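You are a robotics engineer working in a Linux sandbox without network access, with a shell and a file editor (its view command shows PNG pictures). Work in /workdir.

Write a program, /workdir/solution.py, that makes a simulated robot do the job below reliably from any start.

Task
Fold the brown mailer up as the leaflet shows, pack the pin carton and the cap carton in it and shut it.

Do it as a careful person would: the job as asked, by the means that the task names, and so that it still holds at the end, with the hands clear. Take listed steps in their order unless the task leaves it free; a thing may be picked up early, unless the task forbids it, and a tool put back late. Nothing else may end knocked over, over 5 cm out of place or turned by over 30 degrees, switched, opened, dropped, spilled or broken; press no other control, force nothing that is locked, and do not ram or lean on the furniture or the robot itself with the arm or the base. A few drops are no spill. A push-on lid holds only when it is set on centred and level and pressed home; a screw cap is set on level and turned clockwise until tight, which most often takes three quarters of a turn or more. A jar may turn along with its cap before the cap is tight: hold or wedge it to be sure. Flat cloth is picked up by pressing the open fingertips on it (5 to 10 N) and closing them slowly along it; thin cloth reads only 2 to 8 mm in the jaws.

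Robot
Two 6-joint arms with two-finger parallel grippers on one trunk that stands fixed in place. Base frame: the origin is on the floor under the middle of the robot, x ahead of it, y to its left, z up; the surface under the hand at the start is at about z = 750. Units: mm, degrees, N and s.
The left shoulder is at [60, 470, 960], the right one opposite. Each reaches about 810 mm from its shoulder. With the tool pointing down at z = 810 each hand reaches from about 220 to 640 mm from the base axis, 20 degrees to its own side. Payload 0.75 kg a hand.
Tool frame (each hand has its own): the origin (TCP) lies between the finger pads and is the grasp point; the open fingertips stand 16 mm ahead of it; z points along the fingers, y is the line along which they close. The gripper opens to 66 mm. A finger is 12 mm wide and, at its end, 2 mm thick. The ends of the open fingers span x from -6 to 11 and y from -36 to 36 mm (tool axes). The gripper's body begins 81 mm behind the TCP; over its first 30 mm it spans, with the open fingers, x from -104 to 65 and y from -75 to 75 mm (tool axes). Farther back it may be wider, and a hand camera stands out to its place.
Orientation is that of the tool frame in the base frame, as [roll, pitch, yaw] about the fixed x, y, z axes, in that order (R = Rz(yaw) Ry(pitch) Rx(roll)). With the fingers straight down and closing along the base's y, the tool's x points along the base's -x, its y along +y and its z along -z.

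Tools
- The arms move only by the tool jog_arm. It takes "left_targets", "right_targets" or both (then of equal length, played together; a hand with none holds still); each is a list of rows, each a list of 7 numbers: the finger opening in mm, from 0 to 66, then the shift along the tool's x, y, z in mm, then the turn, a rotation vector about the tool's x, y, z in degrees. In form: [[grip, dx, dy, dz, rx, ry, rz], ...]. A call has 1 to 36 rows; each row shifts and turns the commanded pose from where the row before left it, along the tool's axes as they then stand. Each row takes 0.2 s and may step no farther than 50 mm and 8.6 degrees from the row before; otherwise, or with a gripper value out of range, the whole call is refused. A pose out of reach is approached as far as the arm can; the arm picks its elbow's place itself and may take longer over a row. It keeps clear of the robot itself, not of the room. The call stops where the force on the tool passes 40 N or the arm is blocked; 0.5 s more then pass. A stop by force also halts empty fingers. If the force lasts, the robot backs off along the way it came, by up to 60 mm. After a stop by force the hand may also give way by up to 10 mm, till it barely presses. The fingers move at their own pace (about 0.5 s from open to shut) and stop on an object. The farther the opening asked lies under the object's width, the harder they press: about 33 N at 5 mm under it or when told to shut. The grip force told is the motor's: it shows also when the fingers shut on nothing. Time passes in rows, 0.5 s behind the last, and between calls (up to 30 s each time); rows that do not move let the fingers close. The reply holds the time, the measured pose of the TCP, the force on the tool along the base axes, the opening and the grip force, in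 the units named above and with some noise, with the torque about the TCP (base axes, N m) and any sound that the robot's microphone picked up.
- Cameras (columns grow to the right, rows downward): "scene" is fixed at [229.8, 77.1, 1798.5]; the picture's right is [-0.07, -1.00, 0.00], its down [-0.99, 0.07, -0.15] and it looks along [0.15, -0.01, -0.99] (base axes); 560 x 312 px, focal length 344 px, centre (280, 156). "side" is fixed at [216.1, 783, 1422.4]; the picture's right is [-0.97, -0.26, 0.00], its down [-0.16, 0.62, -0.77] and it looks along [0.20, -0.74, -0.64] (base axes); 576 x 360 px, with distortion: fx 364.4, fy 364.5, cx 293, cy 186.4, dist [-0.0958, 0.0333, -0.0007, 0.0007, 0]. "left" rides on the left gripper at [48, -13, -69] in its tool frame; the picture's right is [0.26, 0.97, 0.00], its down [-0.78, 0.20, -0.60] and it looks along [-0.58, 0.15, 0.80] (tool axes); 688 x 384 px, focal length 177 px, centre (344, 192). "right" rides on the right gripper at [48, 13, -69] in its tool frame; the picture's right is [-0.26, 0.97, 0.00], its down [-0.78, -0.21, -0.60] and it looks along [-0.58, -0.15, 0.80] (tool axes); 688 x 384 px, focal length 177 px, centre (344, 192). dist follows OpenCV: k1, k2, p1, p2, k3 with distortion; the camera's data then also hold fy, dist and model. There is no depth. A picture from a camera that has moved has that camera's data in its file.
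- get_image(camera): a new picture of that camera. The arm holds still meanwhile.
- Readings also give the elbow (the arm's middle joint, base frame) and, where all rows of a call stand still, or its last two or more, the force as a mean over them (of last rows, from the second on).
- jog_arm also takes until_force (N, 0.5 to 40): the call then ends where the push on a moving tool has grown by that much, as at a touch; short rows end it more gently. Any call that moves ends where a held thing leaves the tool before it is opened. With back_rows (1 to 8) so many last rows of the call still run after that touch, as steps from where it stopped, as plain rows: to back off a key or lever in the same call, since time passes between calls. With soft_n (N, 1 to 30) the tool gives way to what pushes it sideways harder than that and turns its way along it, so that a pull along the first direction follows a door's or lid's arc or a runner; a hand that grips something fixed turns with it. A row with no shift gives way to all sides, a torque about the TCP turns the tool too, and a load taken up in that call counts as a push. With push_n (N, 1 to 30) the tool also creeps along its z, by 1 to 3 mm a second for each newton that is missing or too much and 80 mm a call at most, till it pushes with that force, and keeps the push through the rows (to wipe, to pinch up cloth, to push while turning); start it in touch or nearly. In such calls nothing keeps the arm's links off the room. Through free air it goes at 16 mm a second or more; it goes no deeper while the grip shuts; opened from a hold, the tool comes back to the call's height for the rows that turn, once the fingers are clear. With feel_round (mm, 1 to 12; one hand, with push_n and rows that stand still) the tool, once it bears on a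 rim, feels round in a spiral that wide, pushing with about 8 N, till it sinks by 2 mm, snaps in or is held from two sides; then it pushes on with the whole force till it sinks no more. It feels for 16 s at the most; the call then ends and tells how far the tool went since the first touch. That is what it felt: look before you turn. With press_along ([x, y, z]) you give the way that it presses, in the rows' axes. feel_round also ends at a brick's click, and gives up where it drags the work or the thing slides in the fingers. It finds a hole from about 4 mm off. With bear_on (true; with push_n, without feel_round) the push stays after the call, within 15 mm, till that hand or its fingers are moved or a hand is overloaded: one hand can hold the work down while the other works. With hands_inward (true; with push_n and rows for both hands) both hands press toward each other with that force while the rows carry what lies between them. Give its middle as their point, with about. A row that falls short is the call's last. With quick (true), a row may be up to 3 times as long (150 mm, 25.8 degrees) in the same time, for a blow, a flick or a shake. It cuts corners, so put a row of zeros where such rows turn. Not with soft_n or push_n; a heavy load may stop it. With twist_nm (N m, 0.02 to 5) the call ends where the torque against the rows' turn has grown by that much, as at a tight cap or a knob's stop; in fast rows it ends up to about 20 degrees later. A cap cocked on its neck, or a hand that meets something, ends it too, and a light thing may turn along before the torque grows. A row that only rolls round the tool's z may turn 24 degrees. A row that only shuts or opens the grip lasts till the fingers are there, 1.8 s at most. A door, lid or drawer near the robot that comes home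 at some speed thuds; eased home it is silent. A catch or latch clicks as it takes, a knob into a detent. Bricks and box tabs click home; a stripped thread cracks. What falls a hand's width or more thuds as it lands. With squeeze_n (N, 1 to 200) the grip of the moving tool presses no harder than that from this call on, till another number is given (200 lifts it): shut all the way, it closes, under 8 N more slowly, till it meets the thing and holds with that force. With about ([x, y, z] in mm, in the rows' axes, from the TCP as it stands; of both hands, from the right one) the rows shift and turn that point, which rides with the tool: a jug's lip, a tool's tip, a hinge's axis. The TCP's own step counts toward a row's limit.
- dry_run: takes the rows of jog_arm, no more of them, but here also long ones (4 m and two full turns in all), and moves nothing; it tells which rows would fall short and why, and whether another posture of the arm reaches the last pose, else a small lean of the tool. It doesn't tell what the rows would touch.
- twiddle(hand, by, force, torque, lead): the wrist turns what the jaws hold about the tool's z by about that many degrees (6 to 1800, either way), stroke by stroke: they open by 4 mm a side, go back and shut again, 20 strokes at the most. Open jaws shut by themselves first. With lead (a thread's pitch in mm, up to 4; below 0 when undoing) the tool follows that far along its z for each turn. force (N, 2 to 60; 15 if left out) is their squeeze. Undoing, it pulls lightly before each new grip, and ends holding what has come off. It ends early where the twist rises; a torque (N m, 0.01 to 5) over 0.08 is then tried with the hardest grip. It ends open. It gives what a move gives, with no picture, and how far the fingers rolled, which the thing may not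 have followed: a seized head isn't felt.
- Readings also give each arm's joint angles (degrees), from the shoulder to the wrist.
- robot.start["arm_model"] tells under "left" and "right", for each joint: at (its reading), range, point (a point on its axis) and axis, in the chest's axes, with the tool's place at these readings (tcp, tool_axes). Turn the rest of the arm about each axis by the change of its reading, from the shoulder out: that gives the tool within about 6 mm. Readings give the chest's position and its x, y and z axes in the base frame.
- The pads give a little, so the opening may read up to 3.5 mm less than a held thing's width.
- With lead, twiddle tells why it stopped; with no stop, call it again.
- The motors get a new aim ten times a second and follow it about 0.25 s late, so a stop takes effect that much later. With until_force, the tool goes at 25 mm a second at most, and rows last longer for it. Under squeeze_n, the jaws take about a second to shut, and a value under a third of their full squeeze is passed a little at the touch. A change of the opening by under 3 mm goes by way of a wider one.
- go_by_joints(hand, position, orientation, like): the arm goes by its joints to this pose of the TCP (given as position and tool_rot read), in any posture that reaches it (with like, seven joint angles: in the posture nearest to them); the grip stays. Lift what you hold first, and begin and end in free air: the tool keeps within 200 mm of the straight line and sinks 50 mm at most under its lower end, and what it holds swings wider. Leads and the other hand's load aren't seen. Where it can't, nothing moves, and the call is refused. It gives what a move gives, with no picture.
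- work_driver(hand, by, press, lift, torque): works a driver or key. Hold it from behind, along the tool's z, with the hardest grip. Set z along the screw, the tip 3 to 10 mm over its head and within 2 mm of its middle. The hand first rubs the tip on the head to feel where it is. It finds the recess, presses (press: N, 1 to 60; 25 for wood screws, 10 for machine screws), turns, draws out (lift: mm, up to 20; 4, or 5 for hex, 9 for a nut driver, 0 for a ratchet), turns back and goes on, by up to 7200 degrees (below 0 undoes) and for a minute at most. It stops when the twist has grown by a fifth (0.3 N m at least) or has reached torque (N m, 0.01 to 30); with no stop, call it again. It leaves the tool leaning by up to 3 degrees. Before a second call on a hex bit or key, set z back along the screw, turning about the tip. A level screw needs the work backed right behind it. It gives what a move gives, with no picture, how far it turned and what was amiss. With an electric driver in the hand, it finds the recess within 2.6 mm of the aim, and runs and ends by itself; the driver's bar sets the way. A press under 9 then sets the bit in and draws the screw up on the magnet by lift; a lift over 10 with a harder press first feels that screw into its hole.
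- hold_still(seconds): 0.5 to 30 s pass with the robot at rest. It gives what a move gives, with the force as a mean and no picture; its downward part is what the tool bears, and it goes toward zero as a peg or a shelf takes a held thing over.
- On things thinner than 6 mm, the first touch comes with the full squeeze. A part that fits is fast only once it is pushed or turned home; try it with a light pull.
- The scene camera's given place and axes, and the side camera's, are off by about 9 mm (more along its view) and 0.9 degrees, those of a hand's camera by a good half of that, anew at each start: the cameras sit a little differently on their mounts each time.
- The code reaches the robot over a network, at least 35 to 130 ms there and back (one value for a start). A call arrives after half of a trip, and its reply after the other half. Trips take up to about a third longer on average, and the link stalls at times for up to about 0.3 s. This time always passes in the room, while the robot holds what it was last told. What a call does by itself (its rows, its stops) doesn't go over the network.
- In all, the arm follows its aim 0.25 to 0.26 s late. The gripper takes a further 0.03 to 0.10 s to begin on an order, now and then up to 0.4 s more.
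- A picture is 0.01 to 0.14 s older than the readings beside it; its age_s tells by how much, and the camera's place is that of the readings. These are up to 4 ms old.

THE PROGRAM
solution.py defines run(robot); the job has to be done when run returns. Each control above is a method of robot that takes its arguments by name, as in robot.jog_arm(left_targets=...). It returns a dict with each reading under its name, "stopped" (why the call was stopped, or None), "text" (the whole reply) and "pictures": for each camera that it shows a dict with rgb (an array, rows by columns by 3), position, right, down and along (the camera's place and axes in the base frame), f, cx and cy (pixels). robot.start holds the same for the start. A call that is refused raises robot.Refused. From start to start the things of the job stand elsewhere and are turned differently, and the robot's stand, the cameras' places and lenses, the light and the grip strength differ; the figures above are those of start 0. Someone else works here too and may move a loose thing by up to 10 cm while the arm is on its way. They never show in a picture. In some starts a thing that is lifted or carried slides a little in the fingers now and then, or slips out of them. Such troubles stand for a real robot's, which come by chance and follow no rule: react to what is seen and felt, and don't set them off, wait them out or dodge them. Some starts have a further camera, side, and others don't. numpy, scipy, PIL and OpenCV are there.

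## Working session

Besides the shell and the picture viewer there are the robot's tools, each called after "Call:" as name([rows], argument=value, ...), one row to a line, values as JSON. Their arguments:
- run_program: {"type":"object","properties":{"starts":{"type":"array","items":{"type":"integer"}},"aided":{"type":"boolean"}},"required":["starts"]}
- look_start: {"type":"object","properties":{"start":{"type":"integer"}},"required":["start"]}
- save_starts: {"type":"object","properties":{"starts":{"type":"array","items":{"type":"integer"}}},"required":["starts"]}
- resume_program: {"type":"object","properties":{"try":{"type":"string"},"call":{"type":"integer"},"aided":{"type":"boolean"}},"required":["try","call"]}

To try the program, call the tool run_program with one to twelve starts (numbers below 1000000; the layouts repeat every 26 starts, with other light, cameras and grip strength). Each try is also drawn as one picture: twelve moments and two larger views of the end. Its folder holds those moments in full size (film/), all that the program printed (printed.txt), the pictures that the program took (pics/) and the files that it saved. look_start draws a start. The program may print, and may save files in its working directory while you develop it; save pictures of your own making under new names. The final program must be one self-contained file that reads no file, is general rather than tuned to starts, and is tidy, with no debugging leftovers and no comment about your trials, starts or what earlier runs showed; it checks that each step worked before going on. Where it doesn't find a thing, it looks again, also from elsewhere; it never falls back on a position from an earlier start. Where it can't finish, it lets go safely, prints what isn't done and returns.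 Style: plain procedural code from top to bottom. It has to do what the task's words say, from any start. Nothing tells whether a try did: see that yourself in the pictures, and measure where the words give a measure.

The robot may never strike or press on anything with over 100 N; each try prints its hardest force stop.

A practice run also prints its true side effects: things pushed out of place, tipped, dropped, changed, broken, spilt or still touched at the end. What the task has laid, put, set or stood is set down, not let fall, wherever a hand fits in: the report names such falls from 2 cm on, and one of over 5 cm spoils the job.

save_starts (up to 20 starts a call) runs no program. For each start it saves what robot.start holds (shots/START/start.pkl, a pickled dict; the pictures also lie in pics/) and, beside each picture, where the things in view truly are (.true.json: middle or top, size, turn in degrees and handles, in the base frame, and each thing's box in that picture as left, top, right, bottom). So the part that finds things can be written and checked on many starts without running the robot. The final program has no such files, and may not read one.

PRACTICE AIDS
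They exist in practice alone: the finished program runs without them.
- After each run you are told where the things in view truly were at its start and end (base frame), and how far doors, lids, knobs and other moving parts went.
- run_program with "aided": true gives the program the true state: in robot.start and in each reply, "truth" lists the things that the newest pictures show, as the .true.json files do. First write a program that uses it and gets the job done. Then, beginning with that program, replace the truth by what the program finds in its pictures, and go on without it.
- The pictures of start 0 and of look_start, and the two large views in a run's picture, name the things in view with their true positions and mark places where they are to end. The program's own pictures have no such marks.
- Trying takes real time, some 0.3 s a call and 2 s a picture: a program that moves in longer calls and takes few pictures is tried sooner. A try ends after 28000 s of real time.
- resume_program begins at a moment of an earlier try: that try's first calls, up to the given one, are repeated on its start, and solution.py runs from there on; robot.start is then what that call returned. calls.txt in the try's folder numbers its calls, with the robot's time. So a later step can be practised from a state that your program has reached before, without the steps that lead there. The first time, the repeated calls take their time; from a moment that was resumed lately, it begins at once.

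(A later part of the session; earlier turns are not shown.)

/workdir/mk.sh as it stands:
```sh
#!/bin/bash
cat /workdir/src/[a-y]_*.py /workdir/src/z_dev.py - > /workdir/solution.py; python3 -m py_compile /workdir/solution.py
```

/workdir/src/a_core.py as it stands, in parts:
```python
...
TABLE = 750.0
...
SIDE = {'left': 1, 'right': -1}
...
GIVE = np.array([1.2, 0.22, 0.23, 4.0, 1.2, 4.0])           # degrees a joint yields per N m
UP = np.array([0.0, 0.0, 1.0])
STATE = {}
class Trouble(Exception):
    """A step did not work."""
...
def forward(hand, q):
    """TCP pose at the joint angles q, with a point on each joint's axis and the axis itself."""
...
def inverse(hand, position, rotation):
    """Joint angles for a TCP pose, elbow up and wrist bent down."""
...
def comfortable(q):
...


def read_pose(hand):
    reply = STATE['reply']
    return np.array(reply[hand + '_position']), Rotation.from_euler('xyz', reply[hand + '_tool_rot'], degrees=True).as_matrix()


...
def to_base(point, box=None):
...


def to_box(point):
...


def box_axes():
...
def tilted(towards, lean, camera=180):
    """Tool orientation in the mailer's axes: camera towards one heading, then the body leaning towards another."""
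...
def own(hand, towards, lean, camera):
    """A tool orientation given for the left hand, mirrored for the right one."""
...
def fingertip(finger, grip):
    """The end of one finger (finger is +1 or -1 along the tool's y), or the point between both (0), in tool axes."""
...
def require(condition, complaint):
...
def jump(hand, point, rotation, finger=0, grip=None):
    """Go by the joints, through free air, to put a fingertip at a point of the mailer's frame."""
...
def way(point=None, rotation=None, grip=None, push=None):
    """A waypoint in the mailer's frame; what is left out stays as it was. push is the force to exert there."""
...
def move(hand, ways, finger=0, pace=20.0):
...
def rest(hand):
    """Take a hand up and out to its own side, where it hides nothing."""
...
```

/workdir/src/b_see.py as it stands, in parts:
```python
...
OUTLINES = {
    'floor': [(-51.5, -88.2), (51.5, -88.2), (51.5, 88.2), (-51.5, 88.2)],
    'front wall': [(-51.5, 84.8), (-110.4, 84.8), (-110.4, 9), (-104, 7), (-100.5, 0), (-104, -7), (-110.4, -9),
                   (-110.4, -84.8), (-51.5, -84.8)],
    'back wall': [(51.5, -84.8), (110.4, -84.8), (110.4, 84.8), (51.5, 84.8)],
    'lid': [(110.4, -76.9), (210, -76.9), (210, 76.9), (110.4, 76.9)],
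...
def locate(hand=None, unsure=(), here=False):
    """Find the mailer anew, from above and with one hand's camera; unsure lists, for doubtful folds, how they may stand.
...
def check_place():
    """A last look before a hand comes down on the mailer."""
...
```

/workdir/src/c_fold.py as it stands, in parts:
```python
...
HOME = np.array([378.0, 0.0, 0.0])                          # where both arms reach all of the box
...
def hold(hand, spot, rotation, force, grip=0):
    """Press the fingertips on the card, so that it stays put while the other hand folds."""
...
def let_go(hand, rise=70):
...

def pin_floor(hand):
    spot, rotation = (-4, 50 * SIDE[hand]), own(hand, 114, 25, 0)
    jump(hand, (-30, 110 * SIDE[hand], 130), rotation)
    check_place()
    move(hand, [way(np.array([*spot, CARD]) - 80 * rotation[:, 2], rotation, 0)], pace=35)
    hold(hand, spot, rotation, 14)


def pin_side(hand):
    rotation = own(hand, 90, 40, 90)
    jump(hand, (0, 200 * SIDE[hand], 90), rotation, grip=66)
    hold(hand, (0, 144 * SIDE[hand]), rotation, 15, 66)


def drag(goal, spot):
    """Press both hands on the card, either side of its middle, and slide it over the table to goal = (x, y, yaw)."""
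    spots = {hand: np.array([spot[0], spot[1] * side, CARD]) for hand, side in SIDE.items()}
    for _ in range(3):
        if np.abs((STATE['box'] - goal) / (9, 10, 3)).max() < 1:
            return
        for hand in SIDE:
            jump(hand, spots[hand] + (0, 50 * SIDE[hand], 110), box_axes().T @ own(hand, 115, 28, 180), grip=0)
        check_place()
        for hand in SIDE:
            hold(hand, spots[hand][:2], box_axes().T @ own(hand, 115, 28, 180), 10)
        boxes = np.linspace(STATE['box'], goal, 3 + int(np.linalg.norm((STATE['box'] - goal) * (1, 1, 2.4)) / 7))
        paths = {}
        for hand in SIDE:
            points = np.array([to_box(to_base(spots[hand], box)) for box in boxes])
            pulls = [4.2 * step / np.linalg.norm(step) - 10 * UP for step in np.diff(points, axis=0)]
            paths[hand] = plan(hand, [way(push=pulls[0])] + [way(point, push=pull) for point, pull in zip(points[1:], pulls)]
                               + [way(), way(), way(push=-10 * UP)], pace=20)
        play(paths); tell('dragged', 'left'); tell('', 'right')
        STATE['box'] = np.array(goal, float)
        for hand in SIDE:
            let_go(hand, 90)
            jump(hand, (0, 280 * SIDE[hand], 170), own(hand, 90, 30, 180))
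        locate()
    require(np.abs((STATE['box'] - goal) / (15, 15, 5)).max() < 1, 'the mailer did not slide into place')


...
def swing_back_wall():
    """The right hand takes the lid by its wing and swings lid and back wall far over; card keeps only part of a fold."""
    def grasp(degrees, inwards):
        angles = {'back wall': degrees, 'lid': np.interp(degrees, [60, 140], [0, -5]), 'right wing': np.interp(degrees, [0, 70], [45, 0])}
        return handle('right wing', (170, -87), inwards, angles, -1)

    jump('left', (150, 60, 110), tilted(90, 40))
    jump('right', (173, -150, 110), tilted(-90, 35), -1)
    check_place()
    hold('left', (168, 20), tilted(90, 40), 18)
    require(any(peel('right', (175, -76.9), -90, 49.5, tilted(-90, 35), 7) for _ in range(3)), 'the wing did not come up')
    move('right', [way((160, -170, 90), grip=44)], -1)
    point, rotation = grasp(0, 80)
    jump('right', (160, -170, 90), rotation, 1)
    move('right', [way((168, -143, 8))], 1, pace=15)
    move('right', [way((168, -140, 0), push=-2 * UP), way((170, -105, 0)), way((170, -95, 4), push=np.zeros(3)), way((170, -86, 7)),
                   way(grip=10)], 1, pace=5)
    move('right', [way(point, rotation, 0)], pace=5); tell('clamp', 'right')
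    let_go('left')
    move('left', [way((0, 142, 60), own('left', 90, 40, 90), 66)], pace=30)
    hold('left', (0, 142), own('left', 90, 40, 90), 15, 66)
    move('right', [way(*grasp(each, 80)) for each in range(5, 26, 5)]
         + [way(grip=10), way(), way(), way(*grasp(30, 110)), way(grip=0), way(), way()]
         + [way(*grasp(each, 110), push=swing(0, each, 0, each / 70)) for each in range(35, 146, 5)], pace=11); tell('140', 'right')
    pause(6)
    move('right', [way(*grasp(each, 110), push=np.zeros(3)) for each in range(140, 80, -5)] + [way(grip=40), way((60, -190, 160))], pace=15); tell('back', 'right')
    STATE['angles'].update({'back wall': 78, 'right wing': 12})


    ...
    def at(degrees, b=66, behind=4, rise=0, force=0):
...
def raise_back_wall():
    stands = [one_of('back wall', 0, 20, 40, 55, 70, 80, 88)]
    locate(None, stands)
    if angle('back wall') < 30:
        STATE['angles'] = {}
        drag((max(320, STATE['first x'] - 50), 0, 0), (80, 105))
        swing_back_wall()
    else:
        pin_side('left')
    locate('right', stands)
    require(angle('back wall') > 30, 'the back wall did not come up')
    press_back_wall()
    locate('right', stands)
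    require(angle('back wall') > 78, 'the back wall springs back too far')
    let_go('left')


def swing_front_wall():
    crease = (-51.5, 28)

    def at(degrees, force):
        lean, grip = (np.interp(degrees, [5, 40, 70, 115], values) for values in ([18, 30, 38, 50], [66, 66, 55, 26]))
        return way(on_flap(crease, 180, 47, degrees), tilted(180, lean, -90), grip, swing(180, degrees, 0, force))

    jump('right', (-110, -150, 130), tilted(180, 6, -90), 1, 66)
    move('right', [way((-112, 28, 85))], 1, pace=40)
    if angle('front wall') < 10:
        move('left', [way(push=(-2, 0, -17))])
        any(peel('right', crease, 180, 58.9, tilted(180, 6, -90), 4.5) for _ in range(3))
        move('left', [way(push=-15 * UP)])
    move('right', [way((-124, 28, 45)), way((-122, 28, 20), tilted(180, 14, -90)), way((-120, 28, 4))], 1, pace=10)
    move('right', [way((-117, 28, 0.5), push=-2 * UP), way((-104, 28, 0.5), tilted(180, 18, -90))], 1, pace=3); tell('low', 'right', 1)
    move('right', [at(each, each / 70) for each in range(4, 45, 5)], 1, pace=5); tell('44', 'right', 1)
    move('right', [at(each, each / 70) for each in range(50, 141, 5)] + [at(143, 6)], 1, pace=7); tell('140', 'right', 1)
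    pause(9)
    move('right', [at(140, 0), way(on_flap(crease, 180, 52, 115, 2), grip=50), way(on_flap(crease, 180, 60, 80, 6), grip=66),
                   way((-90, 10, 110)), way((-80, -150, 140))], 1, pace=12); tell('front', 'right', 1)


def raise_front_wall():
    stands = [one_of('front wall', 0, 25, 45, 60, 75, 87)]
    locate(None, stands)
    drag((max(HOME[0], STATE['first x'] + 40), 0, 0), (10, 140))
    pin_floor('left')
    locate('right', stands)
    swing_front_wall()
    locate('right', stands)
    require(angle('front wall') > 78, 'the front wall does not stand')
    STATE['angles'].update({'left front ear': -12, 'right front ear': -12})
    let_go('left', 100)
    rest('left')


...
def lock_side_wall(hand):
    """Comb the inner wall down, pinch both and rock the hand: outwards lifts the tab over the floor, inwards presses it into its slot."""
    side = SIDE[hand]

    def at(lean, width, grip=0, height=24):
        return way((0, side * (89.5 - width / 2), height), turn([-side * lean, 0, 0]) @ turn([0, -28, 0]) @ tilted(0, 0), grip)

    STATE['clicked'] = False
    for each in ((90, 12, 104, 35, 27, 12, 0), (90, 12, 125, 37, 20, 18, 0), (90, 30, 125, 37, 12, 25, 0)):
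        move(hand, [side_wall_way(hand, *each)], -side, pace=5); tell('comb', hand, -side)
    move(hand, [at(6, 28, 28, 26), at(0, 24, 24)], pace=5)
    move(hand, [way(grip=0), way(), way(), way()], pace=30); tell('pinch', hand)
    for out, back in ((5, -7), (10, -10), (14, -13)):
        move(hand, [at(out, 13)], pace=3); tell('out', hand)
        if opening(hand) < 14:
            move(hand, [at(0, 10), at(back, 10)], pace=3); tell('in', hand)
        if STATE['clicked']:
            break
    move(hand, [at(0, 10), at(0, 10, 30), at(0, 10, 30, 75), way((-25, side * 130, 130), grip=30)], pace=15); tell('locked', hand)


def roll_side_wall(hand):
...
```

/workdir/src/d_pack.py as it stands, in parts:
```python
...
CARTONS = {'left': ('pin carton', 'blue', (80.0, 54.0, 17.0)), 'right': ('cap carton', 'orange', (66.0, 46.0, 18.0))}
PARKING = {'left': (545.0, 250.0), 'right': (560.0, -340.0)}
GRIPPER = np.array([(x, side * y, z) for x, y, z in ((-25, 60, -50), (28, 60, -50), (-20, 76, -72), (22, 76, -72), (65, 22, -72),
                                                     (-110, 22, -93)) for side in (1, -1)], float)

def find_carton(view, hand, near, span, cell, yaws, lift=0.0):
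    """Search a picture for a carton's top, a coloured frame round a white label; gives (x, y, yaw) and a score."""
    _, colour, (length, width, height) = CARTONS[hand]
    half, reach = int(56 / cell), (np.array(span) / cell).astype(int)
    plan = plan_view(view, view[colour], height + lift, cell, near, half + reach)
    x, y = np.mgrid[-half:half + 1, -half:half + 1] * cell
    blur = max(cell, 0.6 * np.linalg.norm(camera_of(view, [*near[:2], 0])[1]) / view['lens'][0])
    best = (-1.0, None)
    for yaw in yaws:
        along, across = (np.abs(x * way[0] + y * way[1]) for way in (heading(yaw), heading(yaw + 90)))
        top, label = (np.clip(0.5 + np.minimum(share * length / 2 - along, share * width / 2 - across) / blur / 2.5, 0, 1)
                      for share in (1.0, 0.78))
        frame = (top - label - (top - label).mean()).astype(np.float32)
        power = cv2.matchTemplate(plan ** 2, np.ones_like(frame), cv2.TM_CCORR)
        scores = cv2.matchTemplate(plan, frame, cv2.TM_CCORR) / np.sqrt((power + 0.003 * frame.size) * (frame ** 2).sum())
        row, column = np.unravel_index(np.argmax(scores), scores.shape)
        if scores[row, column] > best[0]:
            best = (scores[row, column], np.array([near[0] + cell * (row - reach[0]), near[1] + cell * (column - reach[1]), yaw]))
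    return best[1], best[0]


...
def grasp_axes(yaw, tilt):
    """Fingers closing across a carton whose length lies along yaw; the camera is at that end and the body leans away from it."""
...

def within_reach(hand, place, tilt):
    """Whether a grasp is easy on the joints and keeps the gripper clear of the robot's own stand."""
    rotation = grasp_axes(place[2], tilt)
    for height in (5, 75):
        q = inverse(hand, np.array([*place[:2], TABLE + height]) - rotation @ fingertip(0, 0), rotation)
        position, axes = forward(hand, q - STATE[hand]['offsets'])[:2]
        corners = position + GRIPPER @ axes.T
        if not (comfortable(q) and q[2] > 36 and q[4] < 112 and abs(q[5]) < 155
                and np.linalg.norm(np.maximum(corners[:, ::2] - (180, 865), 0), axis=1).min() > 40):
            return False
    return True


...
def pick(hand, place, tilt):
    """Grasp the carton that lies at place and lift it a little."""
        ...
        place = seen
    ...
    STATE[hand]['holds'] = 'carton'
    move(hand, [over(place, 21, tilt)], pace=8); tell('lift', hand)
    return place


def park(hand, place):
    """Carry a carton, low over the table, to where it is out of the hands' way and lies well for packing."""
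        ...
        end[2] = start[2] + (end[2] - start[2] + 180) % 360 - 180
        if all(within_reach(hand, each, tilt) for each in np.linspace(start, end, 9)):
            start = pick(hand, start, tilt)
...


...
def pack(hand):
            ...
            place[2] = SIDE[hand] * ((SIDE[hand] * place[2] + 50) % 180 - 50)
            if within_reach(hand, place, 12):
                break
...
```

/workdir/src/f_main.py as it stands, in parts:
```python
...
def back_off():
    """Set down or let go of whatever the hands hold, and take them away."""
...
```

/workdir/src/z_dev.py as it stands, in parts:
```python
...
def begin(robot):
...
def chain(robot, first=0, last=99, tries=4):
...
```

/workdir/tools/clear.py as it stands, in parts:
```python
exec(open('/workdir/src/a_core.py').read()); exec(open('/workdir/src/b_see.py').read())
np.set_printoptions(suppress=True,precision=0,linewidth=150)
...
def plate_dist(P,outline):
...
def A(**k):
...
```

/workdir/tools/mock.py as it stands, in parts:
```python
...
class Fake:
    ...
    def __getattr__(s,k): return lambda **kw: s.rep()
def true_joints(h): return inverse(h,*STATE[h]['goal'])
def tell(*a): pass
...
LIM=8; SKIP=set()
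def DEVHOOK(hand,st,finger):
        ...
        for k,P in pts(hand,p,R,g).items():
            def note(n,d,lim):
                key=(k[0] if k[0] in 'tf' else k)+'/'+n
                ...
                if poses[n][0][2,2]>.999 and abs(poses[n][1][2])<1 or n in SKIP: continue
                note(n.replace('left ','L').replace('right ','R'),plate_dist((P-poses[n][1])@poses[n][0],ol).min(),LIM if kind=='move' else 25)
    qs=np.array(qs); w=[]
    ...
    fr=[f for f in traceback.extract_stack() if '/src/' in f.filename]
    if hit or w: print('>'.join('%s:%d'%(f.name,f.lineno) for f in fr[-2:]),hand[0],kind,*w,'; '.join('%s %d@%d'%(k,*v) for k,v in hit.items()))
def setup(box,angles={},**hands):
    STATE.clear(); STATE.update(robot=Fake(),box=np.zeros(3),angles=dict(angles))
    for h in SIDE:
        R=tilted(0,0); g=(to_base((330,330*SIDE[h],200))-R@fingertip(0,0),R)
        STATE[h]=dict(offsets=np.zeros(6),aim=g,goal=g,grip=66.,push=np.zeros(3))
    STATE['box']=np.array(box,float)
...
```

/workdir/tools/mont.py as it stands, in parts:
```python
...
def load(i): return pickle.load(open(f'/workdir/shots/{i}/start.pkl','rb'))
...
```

```bash
cd /workdir; python3 - <<'E'
s=open('tools/mock.py').read()
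s=s.replace("def true_joints(h)","""def locate(hand=None,unsure=(),here=False):
    if hand and not here: jump(hand, *LOOK(hand), grip=66)
    return 0.1
LOOK=lambda hand:((10, 225 * SIDE[hand], 200), own(hand, 90, 50, 90))
def take(n): return None
def choose(v,c): STATE['angles'].update(c[0])
def opening(h): return {'carton':STATE[h]['grip']+5}.get(STATE[h]['holds'],max(8,STATE[h]['grip']))
def holding(h): return True
def after(name,fn):
    f=globals()[name]
    def g(*a):
        r=f(*a); fn(*a); return r
    globals()[name]=g
def lock_fix(h): STATE['clicked']=True
after('lock_side_wall',lock_fix)
after('swing_front_wall',lambda: STATE['angles'].update({'front wall':88}))
after('lower_lid',lambda: STATE['angles'].update({'lid':91}))
FOOT=[]
def true_joints(h)""")
s=s.replace("            def note(n,d,lim):","            low=P[P[:,2]<28]; FOOT.append((low@box_axes().T)[:,:2]+STATE['box'][:2])\n            def note(n,d,lim):")
s=s.replace("STATE.update(robot=Fake(),box=np.zeros(3),angles=dict(angles))","STATE.update(robot=Fake(),box=np.zeros(3),angles=dict(angles),clicked=False)")
s=s.replace("(330,330*SIDE[h],200)","(300,520*SIDE[h],230)").replace("grip=66.,push=np.zeros(3))","grip=66.,push=np.zeros(3),holds=None)")
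s=s.replace("    if hit or w: print(","    if ONLY and kind!=ONLY: hit={k:v for k,v in hit.items() if k.split('/')[1] in('robot','OTHER')}\n    if hit or w: print(")
s=s.replace("LIM=8;","ONLY=None; LIM=8;").replace("plate_dist((P-poses[n][1])@poses[n][0],ol).min(),LIM if kind=='move' else 25)","plate_dist((P-poses[n][1])@poses[n][0],ol).min(),LIM if kind=='move' else 20)")
open('tools/mock.py','w').write(s)
E
cat > /tmp/m1.py <<'E'
import pickle
ONLY='JUMP'
F={}
def go(tag,fn,*a):
    print('--',tag); FOOT.clear(); fn(*a); F[tag]=np.unique(np.round(np.vstack(FOOT)/5),axis=0)*5
for x in (360,406):
    setup((x,10,-7)); STATE['first x']=x
    go('back%d'%x,raise_back_wall); go('front%d'%x,raise_front_wall)
go('earsR',fold_ears,'right'); go('earsL',fold_ears,'left'); go('wallL',roll_side_wall,'left'); go('wallR',roll_side_wall,'right')
pickle.dump(F,open('/tmp/foot.pkl','wb'))
def sight_carton(h,near,lift=0): return near
def seek_carton(h): return np.array([*PARKING[h],40.*SIDE[h]])
n=[0]
def packed(v,h):
    n[0]+=1; return np.zeros(3) if n[0]%3==0 else None
go('packL',pack,'left'); go('packR',pack,'right')
go('flapsL',fold_flaps,'left'); go('flapsR',fold_flaps,'right'); go('shut',shut_lid); back_off()
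E
time python3 tools/mock.py < /tmp/m1.py 2>&1 | cut -c1-200
```

```text
-- back360
raise_back_wall:158>swing_back_wall:127 r move rail/robot 4@19; cam/robot 16@19; motor/robot 15@19; arm/robot 16@19
raise_back_wall:158>swing_back_wall:131 r move rail/robot 9@0; motor/robot 26@0
-- front360
drag:67>hold:34 l move q6=11..19 
drag:67>hold:35 l move q6=9..10 
Traceback (most recent call last):
  File "/workdir/tools/mock.py", line 76, in <module>
    exec(sys.stdin.read())
    ~~~~^^^^^^^^^^^^^^^^^^
  File "<string>", line 8, in <module>
  File "<string>", line 5, in go
  File "/workdir/src/c_fold.py", line 194, in raise_front_wall
    drag((max(HOME[0], STATE['first x'] + 40), 0, 0), (10, 140))
    ~~~~^^^^^^^^^^^^^^^^^^^^^^^^^^^^^^^^^^^^^^^^^^^^^^^^^^^^^^^^
  File "/workdir/src/c_fold.py", line 67, in drag
    hold(hand, spots[hand][:2], box_axes().T @ own(hand, 115, 28, 180), 10)
    ~~~~^^^^^^^^^^^^^^^^^^^^^^^^^^^^^^^^^^^^^^^^^^^^^^^^^^^^^^^^^^^^^^^^^^^
  File "/workdir/src/c_fold.py", line 35, in hold
    move(hand, [way(spot + 8 * UP)], pace=12)
    ~~~~^^^^^^^^^^^^^^^^^^^^^^^^^^^^^^^^^^^^^
  File "<string>", line 253, in move
  File "<string>", line 241, in plan
  File "<string>", line 141, in require
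Trouble: the left hand cannot reach there
real	0m6.990s
user	0m6.950s
sys	0m0.088s
```

```bash
cd /workdir; python3 - <<'E'
s=open('src/d_pack.py').read()
old=s[s.index('def within_reach'):s.index('def holding')]
s=s.replace(old,'''def graspable(hand, place, tilt):
    return all(within_reach(hand, np.array([*place[:2], TABLE + height]), grasp_axes(place[2], tilt)) for height in (5, 80))


''').replace("within_reach(hand, each, tilt)","graspable(hand, each, tilt)").replace("within_reach(hand, place, 12)","graspable(hand, place, 12)")
g=s[s.index('GRIPPER = '):s.index('\n\ndef find_carton')]
s=s.replace(g,'')
open('src/d_pack.py','w').write(s)
s=open('src/a_core.py').read()
s=s.replace("UP = np.array",g+"UP = np.array")
s=s.replace('''def read_pose''','''def within_reach(hand, point, rotation):
    """Whether a fingertip pose of the base frame is easy on the joints and keeps the gripper clear of the robot's own stand."""
    q = inverse(hand, point - rotation @ fingertip(0, 0), rotation)
    position, axes = forward(hand, q - STATE[hand]['offsets'])[:2]
    corners = position + GRIPPER @ axes.T
    return (comfortable(q) and q[2] > 36 and 17 < q[4] < 112 and abs(q[5]) < 155
            and np.linalg.norm(np.maximum(corners[:, ::2] - (180, 865), 0), axis=1).min() > 25)


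def read_pose''')
open('src/a_core.py','w').write(s)
s=open('src/c_fold.py').read()
old=s[s.index("        for hand in SIDE:\n            jump(hand, spots[hand]"):s.index("        boxes = np.linspace(STATE['box'], goal, 3")]
s=s.replace(old,'''        leans = {}
        for hand in SIDE:
            easy = [each for each in (own(hand, 65, 18, 180), own(hand, 85, 33, 180), own(hand, 115, 28, 180), own(hand, 100, 40, 180))
                    if all(within_reach(hand, to_base(spots[hand] + rise * UP, box), each)
                           for box in np.linspace(STATE['box'], goal, 5) for rise in (0, 40))]
            require(easy, 'the mailer lies out of reach')
            leans[hand] = easy[0]
            jump(hand, spots[hand] + (0, 50 * SIDE[hand], 110), box_axes().T @ leans[hand], grip=0)
        check_place()
        for hand in SIDE:
            hold(hand, spots[hand][:2], box_axes().T @ leans[hand], 10)
''')
s=s.replace("for each in range(35, 146, 5)], pace=11)","for each in range(35, 136, 5)], pace=11)").replace("for each in range(140, 80, -5)] + [way(grip=40)","for each in range(130, 76, -5)] + [way(grip=40)").replace("STATE['angles'].update({'back wall': 78, 'right wing': 12})","STATE['angles'].update({'back wall': 72, 'right wing': 12})").replace("max(320, STATE","max(326, STATE")
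open('src/c_fold.py','w').write(s)
E
time python3 tools/mock.py < /tmp/m1.py 2>&1 | cut -c1-200
```

```text
-- back360
raise_back_wall:164>swing_back_wall:133 r move rail/robot 21@18
raise_back_wall:164>swing_back_wall:137 r move rail/robot 29@0
-- front360
raise_front_wall:203>swing_front_wall:183 r move f/OTHER 0@4; t/OTHER 1@4; dummy/OTHER 7@4; motor/OTHER 18@4
raise_front_wall:203>swing_front_wall:185 l move rail/OTHER 0@0; motor/OTHER 23@0; arm/OTHER 7@0
<genexpr>:186>peel:95 r move f/OTHER 0@0; t/OTHER 14@1; rail/OTHER 2@1; dummy/OTHER 2@1; motor/OTHER 1@1
<genexpr>:186>peel:96 r move f/OTHER 0@0; t/OTHER 17@0; rail/OTHER 0@1; dummy/OTHER 1@1; motor/OTHER 2@0
<genexpr>:186>peel:97 r move f/OTHER 0@0; t/OTHER 23@0; rail/OTHER 0@0; dummy/OTHER 0@0; motor/OTHER 0@1
<genexpr>:186>peel:99 r move f/OTHER 0@1; t/OTHER 17@2; rail/OTHER 0@1; dummy/OTHER 0@2; motor/OTHER 1@0; cam/OTHER 22@2
<genexpr>:186>peel:101 r move f/OTHER 0@3; t/OTHER 15@4; rail/OTHER 2@4; cam/OTHER 22@0; dummy/OTHER 0@2; motor/OTHER 0@3
<genexpr>:186>peel:102 r move f/OTHER 0@15; t/OTHER 10@8; rail/OTHER 0@3; cam/OTHER 16@12; dummy/OTHER 0@3; motor/OTHER 0@15
<genexpr>:186>peel:106 r move f/OTHER 0@2; t/OTHER 13@3; rail/OTHER 6@0; cam/OTHER 18@0; dummy/OTHER 2@0; motor/OTHER 3@0
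raise_front_wall:203>swing_front_wall:187 l move f/OTHER 13@0; rail/OTHER 0@0; dummy/OTHER 19@0; motor/OTHER 5@0; arm/OTHER 5@0
raise_front_wall:203>swing_front_wall:188 r move f/OTHER 0@3; t/OTHER 13@0; rail/OTHER 1@6; dummy/OTHER 0@5; motor/OTHER 0@5; rail/robot 30@6
raise_front_wall:203>swing_front_wall:189 r move f/OTHER 0@2; t/OTHER 12@6; rail/OTHER 1@5; dummy/OTHER 0@6; motor/OTHER 1@1
raise_front_wall:203>swing_front_wall:190 r move f/OTHER 0@4; t/OTHER 10@1; rail/OTHER 1@1; dummy/OTHER 0@1; motor/OTHER 1@1
raise_front_wall:203>swing_front_wall:191 r move f/OTHER 0@18; t/OTHER 4@4; rail/OTHER 3@19; dummy/OTHER 0@19; motor/OTHER 0@14; cam/OTHER 19@20
raise_front_wall:203>swing_front_wall:193 r move f/OTHER 0@1; t/OTHER 0@8; rail/OTHER 3@0; cam/OTHER 20@0; dummy/OTHER 0@0; motor/OTHER 1@0; rail/robot 31@8
-- back406
raise_back_wall:164>swing_back_wall:125 r JUMP q7=161 
raise_back_wall:164>swing_back_wall:126 r move q7=159 
raise_back_wall:164>swing_back_wall:127 r move q7=161 
-- front406
raise_front_wall:203>swing_front_wall:183 r move f/OTHER 0@4; t/OTHER 1@4; dummy/OTHER 6@4; motor/OTHER 18@4
raise_front_wall:203>swing_front_wall:185 l move rail/OTHER 0@0; motor/OTHER 23@0; arm/OTHER 6@0
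<genexpr>:186>peel:95 r move f/OTHER 0@0; t/OTHER 14@1; rail/OTHER 2@1; dummy/OTHER 2@1; motor/OTHER 1@1
<genexpr>:186>peel:96 r move f/OTHER 0@0; t/OTHER 17@0; rail/OTHER 0@1; dummy/OTHER 1@1; motor/OTHER 2@0
<genexpr>:186>peel:97 r move f/OTHER 0@0; t/OTHER 23@0; rail/OTHER 0@0; dummy/OTHER 0@0; motor/OTHER 0@1
<genexpr>:186>peel:99 r move f/OTHER 0@1; t/OTHER 17@2; rail/OTHER 0@1; dummy/OTHER 0@2; motor/OTHER 1@0; cam/OTHER 22@2
<genexpr>:186>peel:101 r move f/OTHER 0@3; t/OTHER 15@4; rail/OTHER 2@4; cam/OTHER 22@0; dummy/OTHER 0@2; motor/OTHER 0@3
<genexpr>:186>peel:102 r move f/OTHER 0@15; t/OTHER 10@8; rail/OTHER 0@3; cam/OTHER 16@12; dummy/OTHER 0@3; motor/OTHER 0@15
<genexpr>:186>peel:106 r move f/OTHER 0@2; t/OTHER 13@3; rail/OTHER 6@0; cam/OTHER 18@0; dummy/OTHER 2@0; motor/OTHER 3@0
raise_front_wall:203>swing_front_wall:187 l move f/OTHER 13@0; rail/OTHER 0@0; dummy/OTHER 19@0; motor/OTHER 5@0; arm/OTHER 5@0
raise_front_wall:203>swing_front_wall:188 r move f/OTHER 0@3; t/OTHER 13@0; rail/OTHER 1@6; dummy/OTHER 0@5; motor/OTHER 0@5
raise_front_wall:203>swing_front_wall:189 r move f/OTHER 0@2; t/OTHER 12@6; rail/OTHER 1@5; dummy/OTHER 0@6; motor/OTHER 1@1
raise_front_wall:203>swing_front_wall:190 r move f/OTHER 0@4; t/OTHER 10@1; rail/OTHER 1@1; dummy/OTHER 0@1; motor/OTHER 1@1
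raise_front_wall:203>swing_front_wall:191 r move f/OTHER 0@18; t/OTHER 4@4; rail/OTHER 3@19; dummy/OTHER 0@19; motor/OTHER 0@14; cam/OTHER 19@20
raise_front_wall:203>swing_front_wall:193 r move f/OTHER 0@1; t/OTHER 0@8; rail/OTHER 3@0; cam/OTHER 20@0; dummy/OTHER 0@0; motor/OTHER 1@0
-- earsR
fold_ears:277>fold_ear:262 r move cam/robot 29@3
-- earsL
fold_ears:277>fold_ear:262 l move cam/robot 29@3
-- wallL
roll_side_wall:354>lock_side_wall:336 l move motor/OTHER 23@6
roll_side_wall:354>lock_side_wall:336 l move motor/OTHER 15@10
roll_side_wall:354>lock_side_wall:334 l move motor/OTHER 20@0
roll_side_wall:354>lock_side_wall:336 l move motor/OTHER 6@14; dummy/OTHER 20@14
roll_side_wall:354>lock_side_wall:339 l move motor/OTHER 18@0; rail/OTHER 0@7
-- wallR
roll_side_wall:354>lock_side_wall:336 r move motor/OTHER 23@6
roll_side_wall:354>lock_side_wall:336 r move motor/OTHER 15@9
roll_side_wall:354>lock_side_wall:334 r move motor/OTHER 20@0
roll_side_wall:354>lock_side_wall:336 r move motor/OTHER 6@14; dummy/OTHER 20@14
roll_side_wall:354>lock_side_wall:339 r move motor/OTHER 18@0; rail/OTHER 0@7
-- packL
-- packR
-- flapsL
-- flapsR
-- shut
shut_lid:119>pin_ridge:75 l move q7=158 
shut_lid:119>pin_ridge:76 l move q7=158 
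real	1m43.517s
user	1m43.640s
sys	0m0.036s
```

```bash
cd /workdir; sed -n '/^def trial/,$p' runs/034_start5/solution.py; cut -c1-130 runs/034_start5/printed.txt | head -14; cat > /tmp/fp.py <<'E'
import pickle,numpy as np,cv2
F=pickle.load(open('/tmp/foot.pkl','rb'))
im=np.full((560,1000,3),255,np.uint8)
def px(x,y): return int(500-y),int(720-x)
for x in range(200,701,100): cv2.line(im,px(x,500),px(x,-500),(220,220,220)); cv2.putText(im,str(x),px(x,500),0,0.4,(0,0,0))
for y in range(-400,401,100): cv2.line(im,px(160,y),px(720,y),(220,220,220)); cv2.putText(im,str(y),px(165,y),0,0.4,(0,0,0))
C=dict(back=(0,0,255),fron=(0,160,0),ears=(255,0,0),wall=(0,160,200))
for k,P in F.items():
    for x,y in P: cv2.circle(im,px(x,y),2,C[k[:4]],-1)
for p in ((545,250),(560,-340)): cv2.circle(im,px(*p),48,(0,0,0),1)
cv2.imwrite('/workdir/view/a.png',im)
E
python3 /tmp/fp.py
```

```text
def trial(robot):
    resume_pic(robot,33,63)
    retruth(); tell('true')
    fold_front_wall(); pic('scene'); mark('front')
    if ang('front wall')<60: return
    retruth()
    move('right',[way((-90,-150,130))],pace=30); fold_ear('right','front'); fold_ear('right','back');  pic('scene'); mark('rears')
    move('right',[way((-70,-150,130))]); clamp_front_wall('right')
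    let_go('left',100); pic('scene'); retruth(); fold_ear('left','front'); fold_ear('left','back'); pic('scene'); pic('side'); mark('ears')
63 true [-2 0 1 y0] Lfe=1 b=76
69 down r(-119 27 0) e(-0.9 -1.2 -1.0) F(0 1 3) [-3 1 1 y1] Lfe=1 b=76
70 edge r(-111 27 -0) e(0.7 -1.4 -0.1) F(-9 -1 2) [-2 1 1 y1] Lfe=1 b=76
72 peel r(-56 18 45) e(36.0 -10.1 0.3) F(-0 -1 0) [1 0 1 y3] b=76 f=6
74 set r(-116 29 45) e(-1.8 1.3 -1.1) F(2 3 -1) [1 0 1 y3] b=76 f=6
76 low r(-121 30 5) e(-0.8 1.5 -0.1) F(1 2 0) [1 0 1 y3] b=76 f=6
77 44 r(-101 28 26) e(-16.1 0.4 -8.0) F(-4 4 -2) g66.1 [2 0 2 y4] b=76 f=28
78 140 r(-18 32 33) e(-4.6 3.7 5.1) F(-3 -3 4) [3 -1 1 y4] Lfe=-3 Rfe=-3 b=76 f=136
80 front r(-91 12 108) e(-1.4 1.6 -2.4) F(-0 5 -1) [3 -1 1 y4] Lfe=-1 Rfe=-1 b=76 f=80
81 pic scene  [3 -1 1 y4] Lfe=-1 Rfe=-1 b=76 f=80
== mark front call 81
84 140 r(-26 -79 30) e(4.7 -15.1 -4.1) F(-3 -10 1) [13 7 5 y7 t2] Lfe=-2 Lout=3 Rfe=28 Rout=-7 Rtop=3 b=76 f=107
86 right front ear r(-33 -180 103) e(-2.2 0.2 -1.3) F(0 0 -0) [14 6 1 y7] Lfe=-1 Rfe=16 Rin=1 Rtop=1 b=76 f=80
88 140 r(29 -65 34) e(-1.2 -1.5 -0.9) F(-0 0 -0) [14 6 1 y7] Lfe=-1 Rfe=16 Rlidw=9 Rtop=1 b=76 f=80
```

View /workdir/view/a.png

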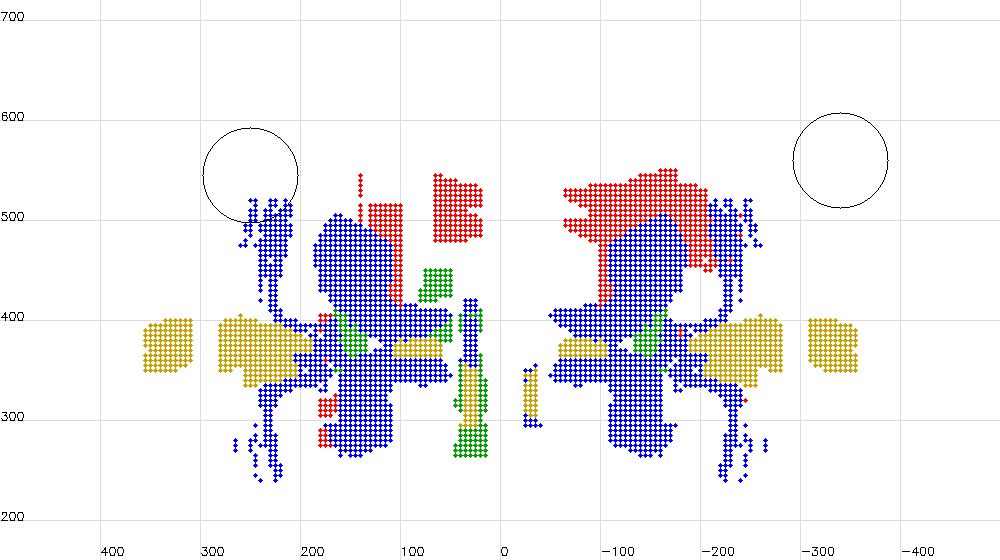

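```bash
cd /workdir; python3 - <<'E'
s=open('src/c_fold.py').read()
old=s[s.index('def pin_floor'):s.index('def pin_side')]
s=s.replace(old,'''def pin_floor(hand):
    rotation = own(hand, 93, 46, 180)
    jump(hand, (15, 170 * SIDE[hand], 95), rotation, grip=0)
    check_place()
    move(hand, [way((20, 120 * SIDE[hand], 45), rotation)], pace=30)
    hold(hand, (22, 62 * SIDE[hand]), rotation, 15)


''')
s=s.replace("crease = (-51.5, 28)","crease = (-51.5, 24)").replace(", 28, 85))",", 24, 85))").replace("way((-124, 28, 45)), way((-122, 28, 20), tilted(180, 14, -90)), way((-120, 28, 4))","way((-124, 24, 45)), way((-122, 24, 20), tilted(180, 14, -90)), way((-120, 24, 4))").replace("(-117, 28, 0.5)","(-117, 24, 0.5)").replace("(-104, 28, 0.5)","(-104, 24, 0.5)")
s=s.replace("    let_go('left', 100)\n    rest('left')","    let_go('left', 130)\n    rest('left')")
s=s.replace("at(0, 10, 30), at(0, 10, 30, 75), way((-25, side * 130, 130), grip=30)], pace=15)","at(0, 10, 30), at(5, 10, 30, 55), at(18, 6, 30, 78), way((-15, side * 150, 130))], pace=15)")
open('src/c_fold.py','w').write(s)
s=open('src/d_pack.py').read()
s=s.replace("PARKING = {'left': (545.0, 250.0), 'right': (560.0, -340.0)}","SWEPT = ((230, 520, 265), (340, 410, 360), (200, 555, 215), (200, 650, 135))        # x from, x to and |y| of where the work passes low")
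old=s[s.index('def park'):s.index('def packed')]
s=s.replace(old,'''def in_the_way(hand, place, margin):
    length, width, _ = CARTONS[hand][2]
    for along, across in np.mgrid[-0.5:0.6:0.5, -0.5:0.6:0.5].reshape(2, -1).T:
        x, y, _ = to_base((along * length, across * width, 0), place)
        spot = tuple(float(v) for v in to_box((x, y, TABLE))[:2])
        if (any(near - margin < x < far + margin and abs(y) < wide + margin for near, far, wide in SWEPT)
                or any(cv2.pointPolygonTest(np.array(each, np.float32), spot, True) > -margin for each in OUTLINES.values())):
            return True
    return False


def park(hand, place):
    """Carry a carton, low over the table, to where it is out of the hands' way and lies well for packing.

    The table may end on the left, and cables lie on the right, so it goes little farther out than it was."""
    side = SIDE[hand]
    widest = np.clip(place[1], 255, 400) if hand == 'left' else 345
    spots = [np.array([x, side * y, side * 40]) for x in range(465, 590, 15) for y in np.arange(widest, 245, -15)]
    spots.sort(key=lambda spot: np.linalg.norm(spot[:2] - place[:2]) + 3 * max(0, spot[0] - 500))
    for spot in [each for each in spots if not in_the_way(hand, each, 12)][:5]:
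        for tilt in (12, -12, 0, 24, -24, 34, -34):
            for swivel in (spot[2] - place[2] + 90) % 180 - np.array([90, 270, -90]):
                for yaw in (place[2], place[2] + 180):
                    route = np.linspace([*place[:2], yaw], [*spot[:2], yaw + swivel], 13)
                    if abs(swivel) < 140 and all(graspable(hand, each, tilt) for each in route):
                        pick(hand, route[0], tilt)
                        move(hand, [over(each, 21, tilt) for each in route[3::3]], pace=14)
                        require(holding(hand), 'the %s slipped out of the fingers' % CARTONS[hand][0])
                        move(hand, [over(route[-1], 5.5, tilt)], pace=4); tell('parked', hand)
                        STATE[hand]['holds'] = None
                        move(hand, [way(grip=66), way(), way(), over(route[-1], 85, tilt)], pace=15)
                        rest(hand)
                        return
    raise Trouble('the %s lies out of reach' % CARTONS[hand][0])


def clear_carton(hand):
    """See that a carton lies out of the way of the folding."""
    locate()
    place = seek_carton(hand)
    if in_the_way(hand, place, 3):
        park(hand, place)
        require(not in_the_way(hand, seek_carton(hand), -5), 'it does not lie where it was put')


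''')
s=s.replace("    move(hand, [over(place, 21, tilt)], pace=8); tell('lift', hand)\n    return place\n","    move(hand, [over(place, 21, tilt)], pace=8); tell('lift', hand)\n")
open('src/d_pack.py','w').write(s)
E
cat > /tmp/m1.py <<'E'
ONLY='JUMP'
setup((378,0,0),A(b=86,be=-10)); STATE['first x']=330
raise_front_wall()
STATE['angles'].update(A(be=85,fe=85))
roll_side_wall('left')
import json
print('parking')
def sight_carton(h,near,lift=0): return near
real=DEVHOOK
def DEVHOOK(*a): pass
for s in range(26):
    T={}
    for f in glob.glob(f'shots/{s}/pics/*.true.json'):
        for t in json.load(open(f))['things']: T[t['name']]=t
    m=T['brown mailer']; o='%2d'%s
    for h in SIDE:
        setup((*m['centre'][:2],m['yaw']+90.)); t=T[CARTONS[h][0]]; p=np.array([*t['centre'][:2],t['yaw']%180.])
        o+=' | %s'%p
        if in_the_way(h,p,3):
            got=[]
            ov=over
            def over(place,height,tilt,grip=None): got.append((place,tilt)); return ov(place,height,tilt,grip)
            try: park(h,p); o+=' %d t%d -> %s'%(got[0][0][2],got[0][1],got[-1][0]); p=got[-1][0].copy()
            except Trouble as e: o+=' '+str(e)
            over=ov
        p[2]=SIDE[h]*((SIDE[h]*p[2]+50)%180-50); o+='' if graspable(h,p,12) else ' REGRASP'
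    try:
        setup((*m['centre'][:2],m['yaw']+90.)); drag((max(326,m['centre'][0]-50),0,0),(80,105))
    except Trouble as e: o+=' DRAG '+str(e)
    print(o)
E
time python3 tools/mock.py < /tmp/m1.py 2>&1 | cut -c1-200
```

```text
<genexpr>:186>peel:95 r move rail/robot 29@1
<genexpr>:186>peel:96 r move rail/robot 23@1
<genexpr>:186>peel:97 r move rail/robot 24@0
<genexpr>:186>peel:99 r move rail/robot 27@0
<genexpr>:186>peel:102 r move f/OTHER 24@21
<genexpr>:186>peel:106 r move f/OTHER 24@0
raise_front_wall:203>swing_front_wall:188 r move rail/robot 9@6; f/robot 30@4
raise_front_wall:203>swing_front_wall:189 r move rail/robot 10@0
raise_front_wall:203>swing_front_wall:190 r move rail/robot 16@7
raise_front_wall:203>swing_front_wall:191 r move rail/robot 17@0
raise_front_wall:203>swing_front_wall:193 r move rail/robot 11@8
roll_side_wall:354>lock_side_wall:336 l move motor/OTHER 23@6
roll_side_wall:354>lock_side_wall:336 l move motor/OTHER 15@10
roll_side_wall:354>lock_side_wall:334 l move motor/OTHER 20@0
roll_side_wall:354>lock_side_wall:336 l move motor/OTHER 6@14; dummy/OTHER 20@14
roll_side_wall:354>lock_side_wall:339 l move motor/OTHER 18@0; rail/OTHER 11@6
parking
 0 | [337. 367.  53.] 53 t12 -> [480. 367.  40.] | [ 389. -240.  146.] 146 t12 -> [ 465. -330.  140.]
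 1 | [358. 284.  51.] 51 t12 -> [570. 284.  40.] | [ 309. -301.    5.] 185 t12 -> [ 465. -330.  140.]
 2 | [494. 417. 158.] REGRASP | [ 373. -272.   87.] 87 t12 -> [ 465. -330.  140.]
 3 | [306. 294.  57.] 57 t12 -> [570. 294.  40.] | [ 465. -283.    7.] 187 t12 -> [ 465. -330.  140.]
 4 | [419. 330. 179.] 179 t12 -> [480. 330. 220.] | [ 497. -163.  172.] 172 t12 -> [ 495. -330.  140.]
 5 | [307. 330.  45.] 225 t12 -> [480. 330. 220.] | [ 402. -326.   80.] 80 t12 -> [ 465. -330.  140.]
 6 | [427. 301.  59.] 59 t12 -> [570. 301.  40.] | [ 285. -317.  104.] REGRASP
 7 | [410. 285.  26.] 26 t12 -> [570. 285.  40.] | [ 319. -334.    8.] 188 t12 -> [ 465. -330.  140.]
 8 | [552. 268.  50.] 50 t12 -> [585. 268.  40.] | [ 401. -291.   64.] 64 t12 -> [ 465. -330.  140.]
 9 | [342. 241.  68.] 68 t12 -> [585. 255.  40.] | [ 569. -387.   65.]
10 | [364. 397.  87.] 87 t12 -> [480. 397.  40.] | [ 528. -188.  101.] 101 t12 -> [ 495. -330.  140.]
11 | [385. 143.  58.] 58 t12 -> [585. 255.  40.] | [ 295. -326.  116.]
12 | [315. 318.  84.] 84 t12 -> [555. 318.  40.] | [ 348. -275.   25.] 205 t12 -> [ 465. -330.  140.]
13 | [370. 231. 174.] 354 t12 -> [585. 255. 400.] | [ 527. -260.   74.] 74 t12 -> [ 495. -330.  140.]
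14 | [347. 316.  53.] 53 t12 -> [555. 316.  40.] | [ 417. -237.   90.] 90 t12 -> [ 465. -330.  140.]
15 | [315. 365.  65.] 65 t12 -> [480. 365.  40.] | [ 522. -155.  100.] 100 t12 -> [ 495. -330.  140.]
16 | [439. 362.  80.] 80 t12 -> [480. 362.  40.] | [ 479. -260.  124.] 124 t12 -> [ 480. -330.  140.]
17 | [605. 187.  95.] REGRASP | [ 337. -223.   14.] 194 t12 -> [ 465. -330.  140.]
18 | [554. 363. 123.] | [ 473. -344.   52.]
19 | [527. 322. 124.] | [ 332. -237.  102.] 102 t12 -> [ 465. -330.  140.]
20 | [306. 253.  96.] 96 t12 -> [585. 255.  40.] | [ 452. -442.   51.]
21 | [399. 241. 170.] 350 t12 -> [585. 255. 400.] | [ 419. -391.    3.] REGRASP
22 | [535. 178. 156.] 156 t-12 -> [585. 255. 220.] | [ 441. -466.   44.]
23 | [373. 336.  87.] 87 t12 -> [480. 336.  40.] | [ 301. -339.  170.] 170 t12 -> [ 465. -345.  140.]
24 | [424. 312. 166.] 166 t12 -> [555. 312. 220.] | [ 383. -277.   61.] 61 t12 -> [ 465. -330.  140.]
25 | [380. 179.  20.] 20 t12 -> [585. 255.  40.] | [ 339. -471.   53.]
real	0m18.467s
user	0m18.537s
sys	0m0.074s
```

```bash
cd /workdir; python3 - <<'E'
s=open('src/d_pack.py').read()
s=s.replace("""np.clip(place[1], 255, 400) if hand == 'left' else 345
    spots = [np.array([x, side * y, side * 40]) for x in range(465, 590, 15) for y in np.arange(widest, 245, -15)]
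    spots.sort(key=lambda spot: np.linalg.norm(spot[:2] - place[:2]) + 3 * max(0, spot[0] - 500))
    for spot in [each for each in spots if not in_the_way(hand, each, 12)][:5]:""","""np.clip(place[1] + 25, 268, 390) if hand == 'left' else 345
    spots = [np.array([x, side * y, side * yaw]) for x in range(470, 590, 15) for y in np.arange(widest, 245, -15) for yaw in (40, 15, 90)]
    spots.sort(key=lambda spot: np.linalg.norm(spot[:2] - place[:2]) + 3 * max(0, spot[0] - 500))
    for spot in [each for each in spots if graspable(hand, each, 12) and not in_the_way(hand, each, 9)][:6]:""")
open('src/d_pack.py','w').write(s)
s=open('src/c_fold.py').read()
s=s.replace("max(HOME[0], STATE['first x'] + 40)","max(398, STATE['first x'] + 40)")
open('src/c_fold.py','w').write(s)
E
sed -i '2,5d' /tmp/m1.py; python3 tools/mock.py < /tmp/m1.py 2>&1 | cut -c1-200 | awk -F'|' '{print $1,$2}'; ./mk.sh <<'E'
def trial(robot):
    begin(robot); chain(robot,0,5,2)
E
```

```text
parking 
 0   [337. 367.  53.] 53 t12 -> [470. 360.  40.] 
 1   [358. 284.  51.] 51 t12 -> [545. 309.  40.] 
 2   [494. 417. 158.] REGRASP 
 3   [306. 294.  57.] 57 t12 -> [470. 319.  15.] 
 4   [419. 330. 179.] 179 t12 -> [470. 325. 220.] 
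 5   [307. 330.  45.] 225 t12 -> [470. 325. 220.] 
 6   [427. 301.  59.] 59 t12 -> [470. 311.  15.] 
 7   [410. 285.  26.] 26 t12 -> [545. 310.  40.] 
 8   [552. 268.  50.] 50 t12 -> [560. 278.  90.] 
 9   [342. 241.  68.] 68 t12 -> [560. 268.  90.] 
10   [364. 397.  87.] 87 t12 -> [470. 390.  15.] 
11   [385. 143.  58.] 58 t12 -> [560. 268.  90.] 
12   [315. 318.  84.] 84 t12 -> [470. 313.  15.] 
13   [370. 231. 174.] 174 t12 -> [560. 268.  90.] 
14   [347. 316.  53.] 53 t12 -> [470. 311.  15.] 
15   [315. 365.  65.] 65 t12 -> [470. 360.  40.] 
16   [439. 362.  80.] 80 t12 -> [470. 357.  40.] 
17   [605. 187.  95.] REGRASP 
18   [554. 363. 123.] 
19   [527. 322. 124.] 
20   [306. 253.  96.] 96 t12 -> [560. 278.  90.] 
21   [399. 241. 170.] 170 t12 -> [560. 268.  90.] 
22   [535. 178. 156.] 156 t-12 -> [560. 268.  90.] 
23   [373. 336.  87.] 87 t12 -> [470. 331.  40.] 
24   [424. 312. 166.] 166 t12 -> [470. 322. 220.] 
25   [380. 179.  20.] 20 t12 -> [560. 268.  90.] 
```

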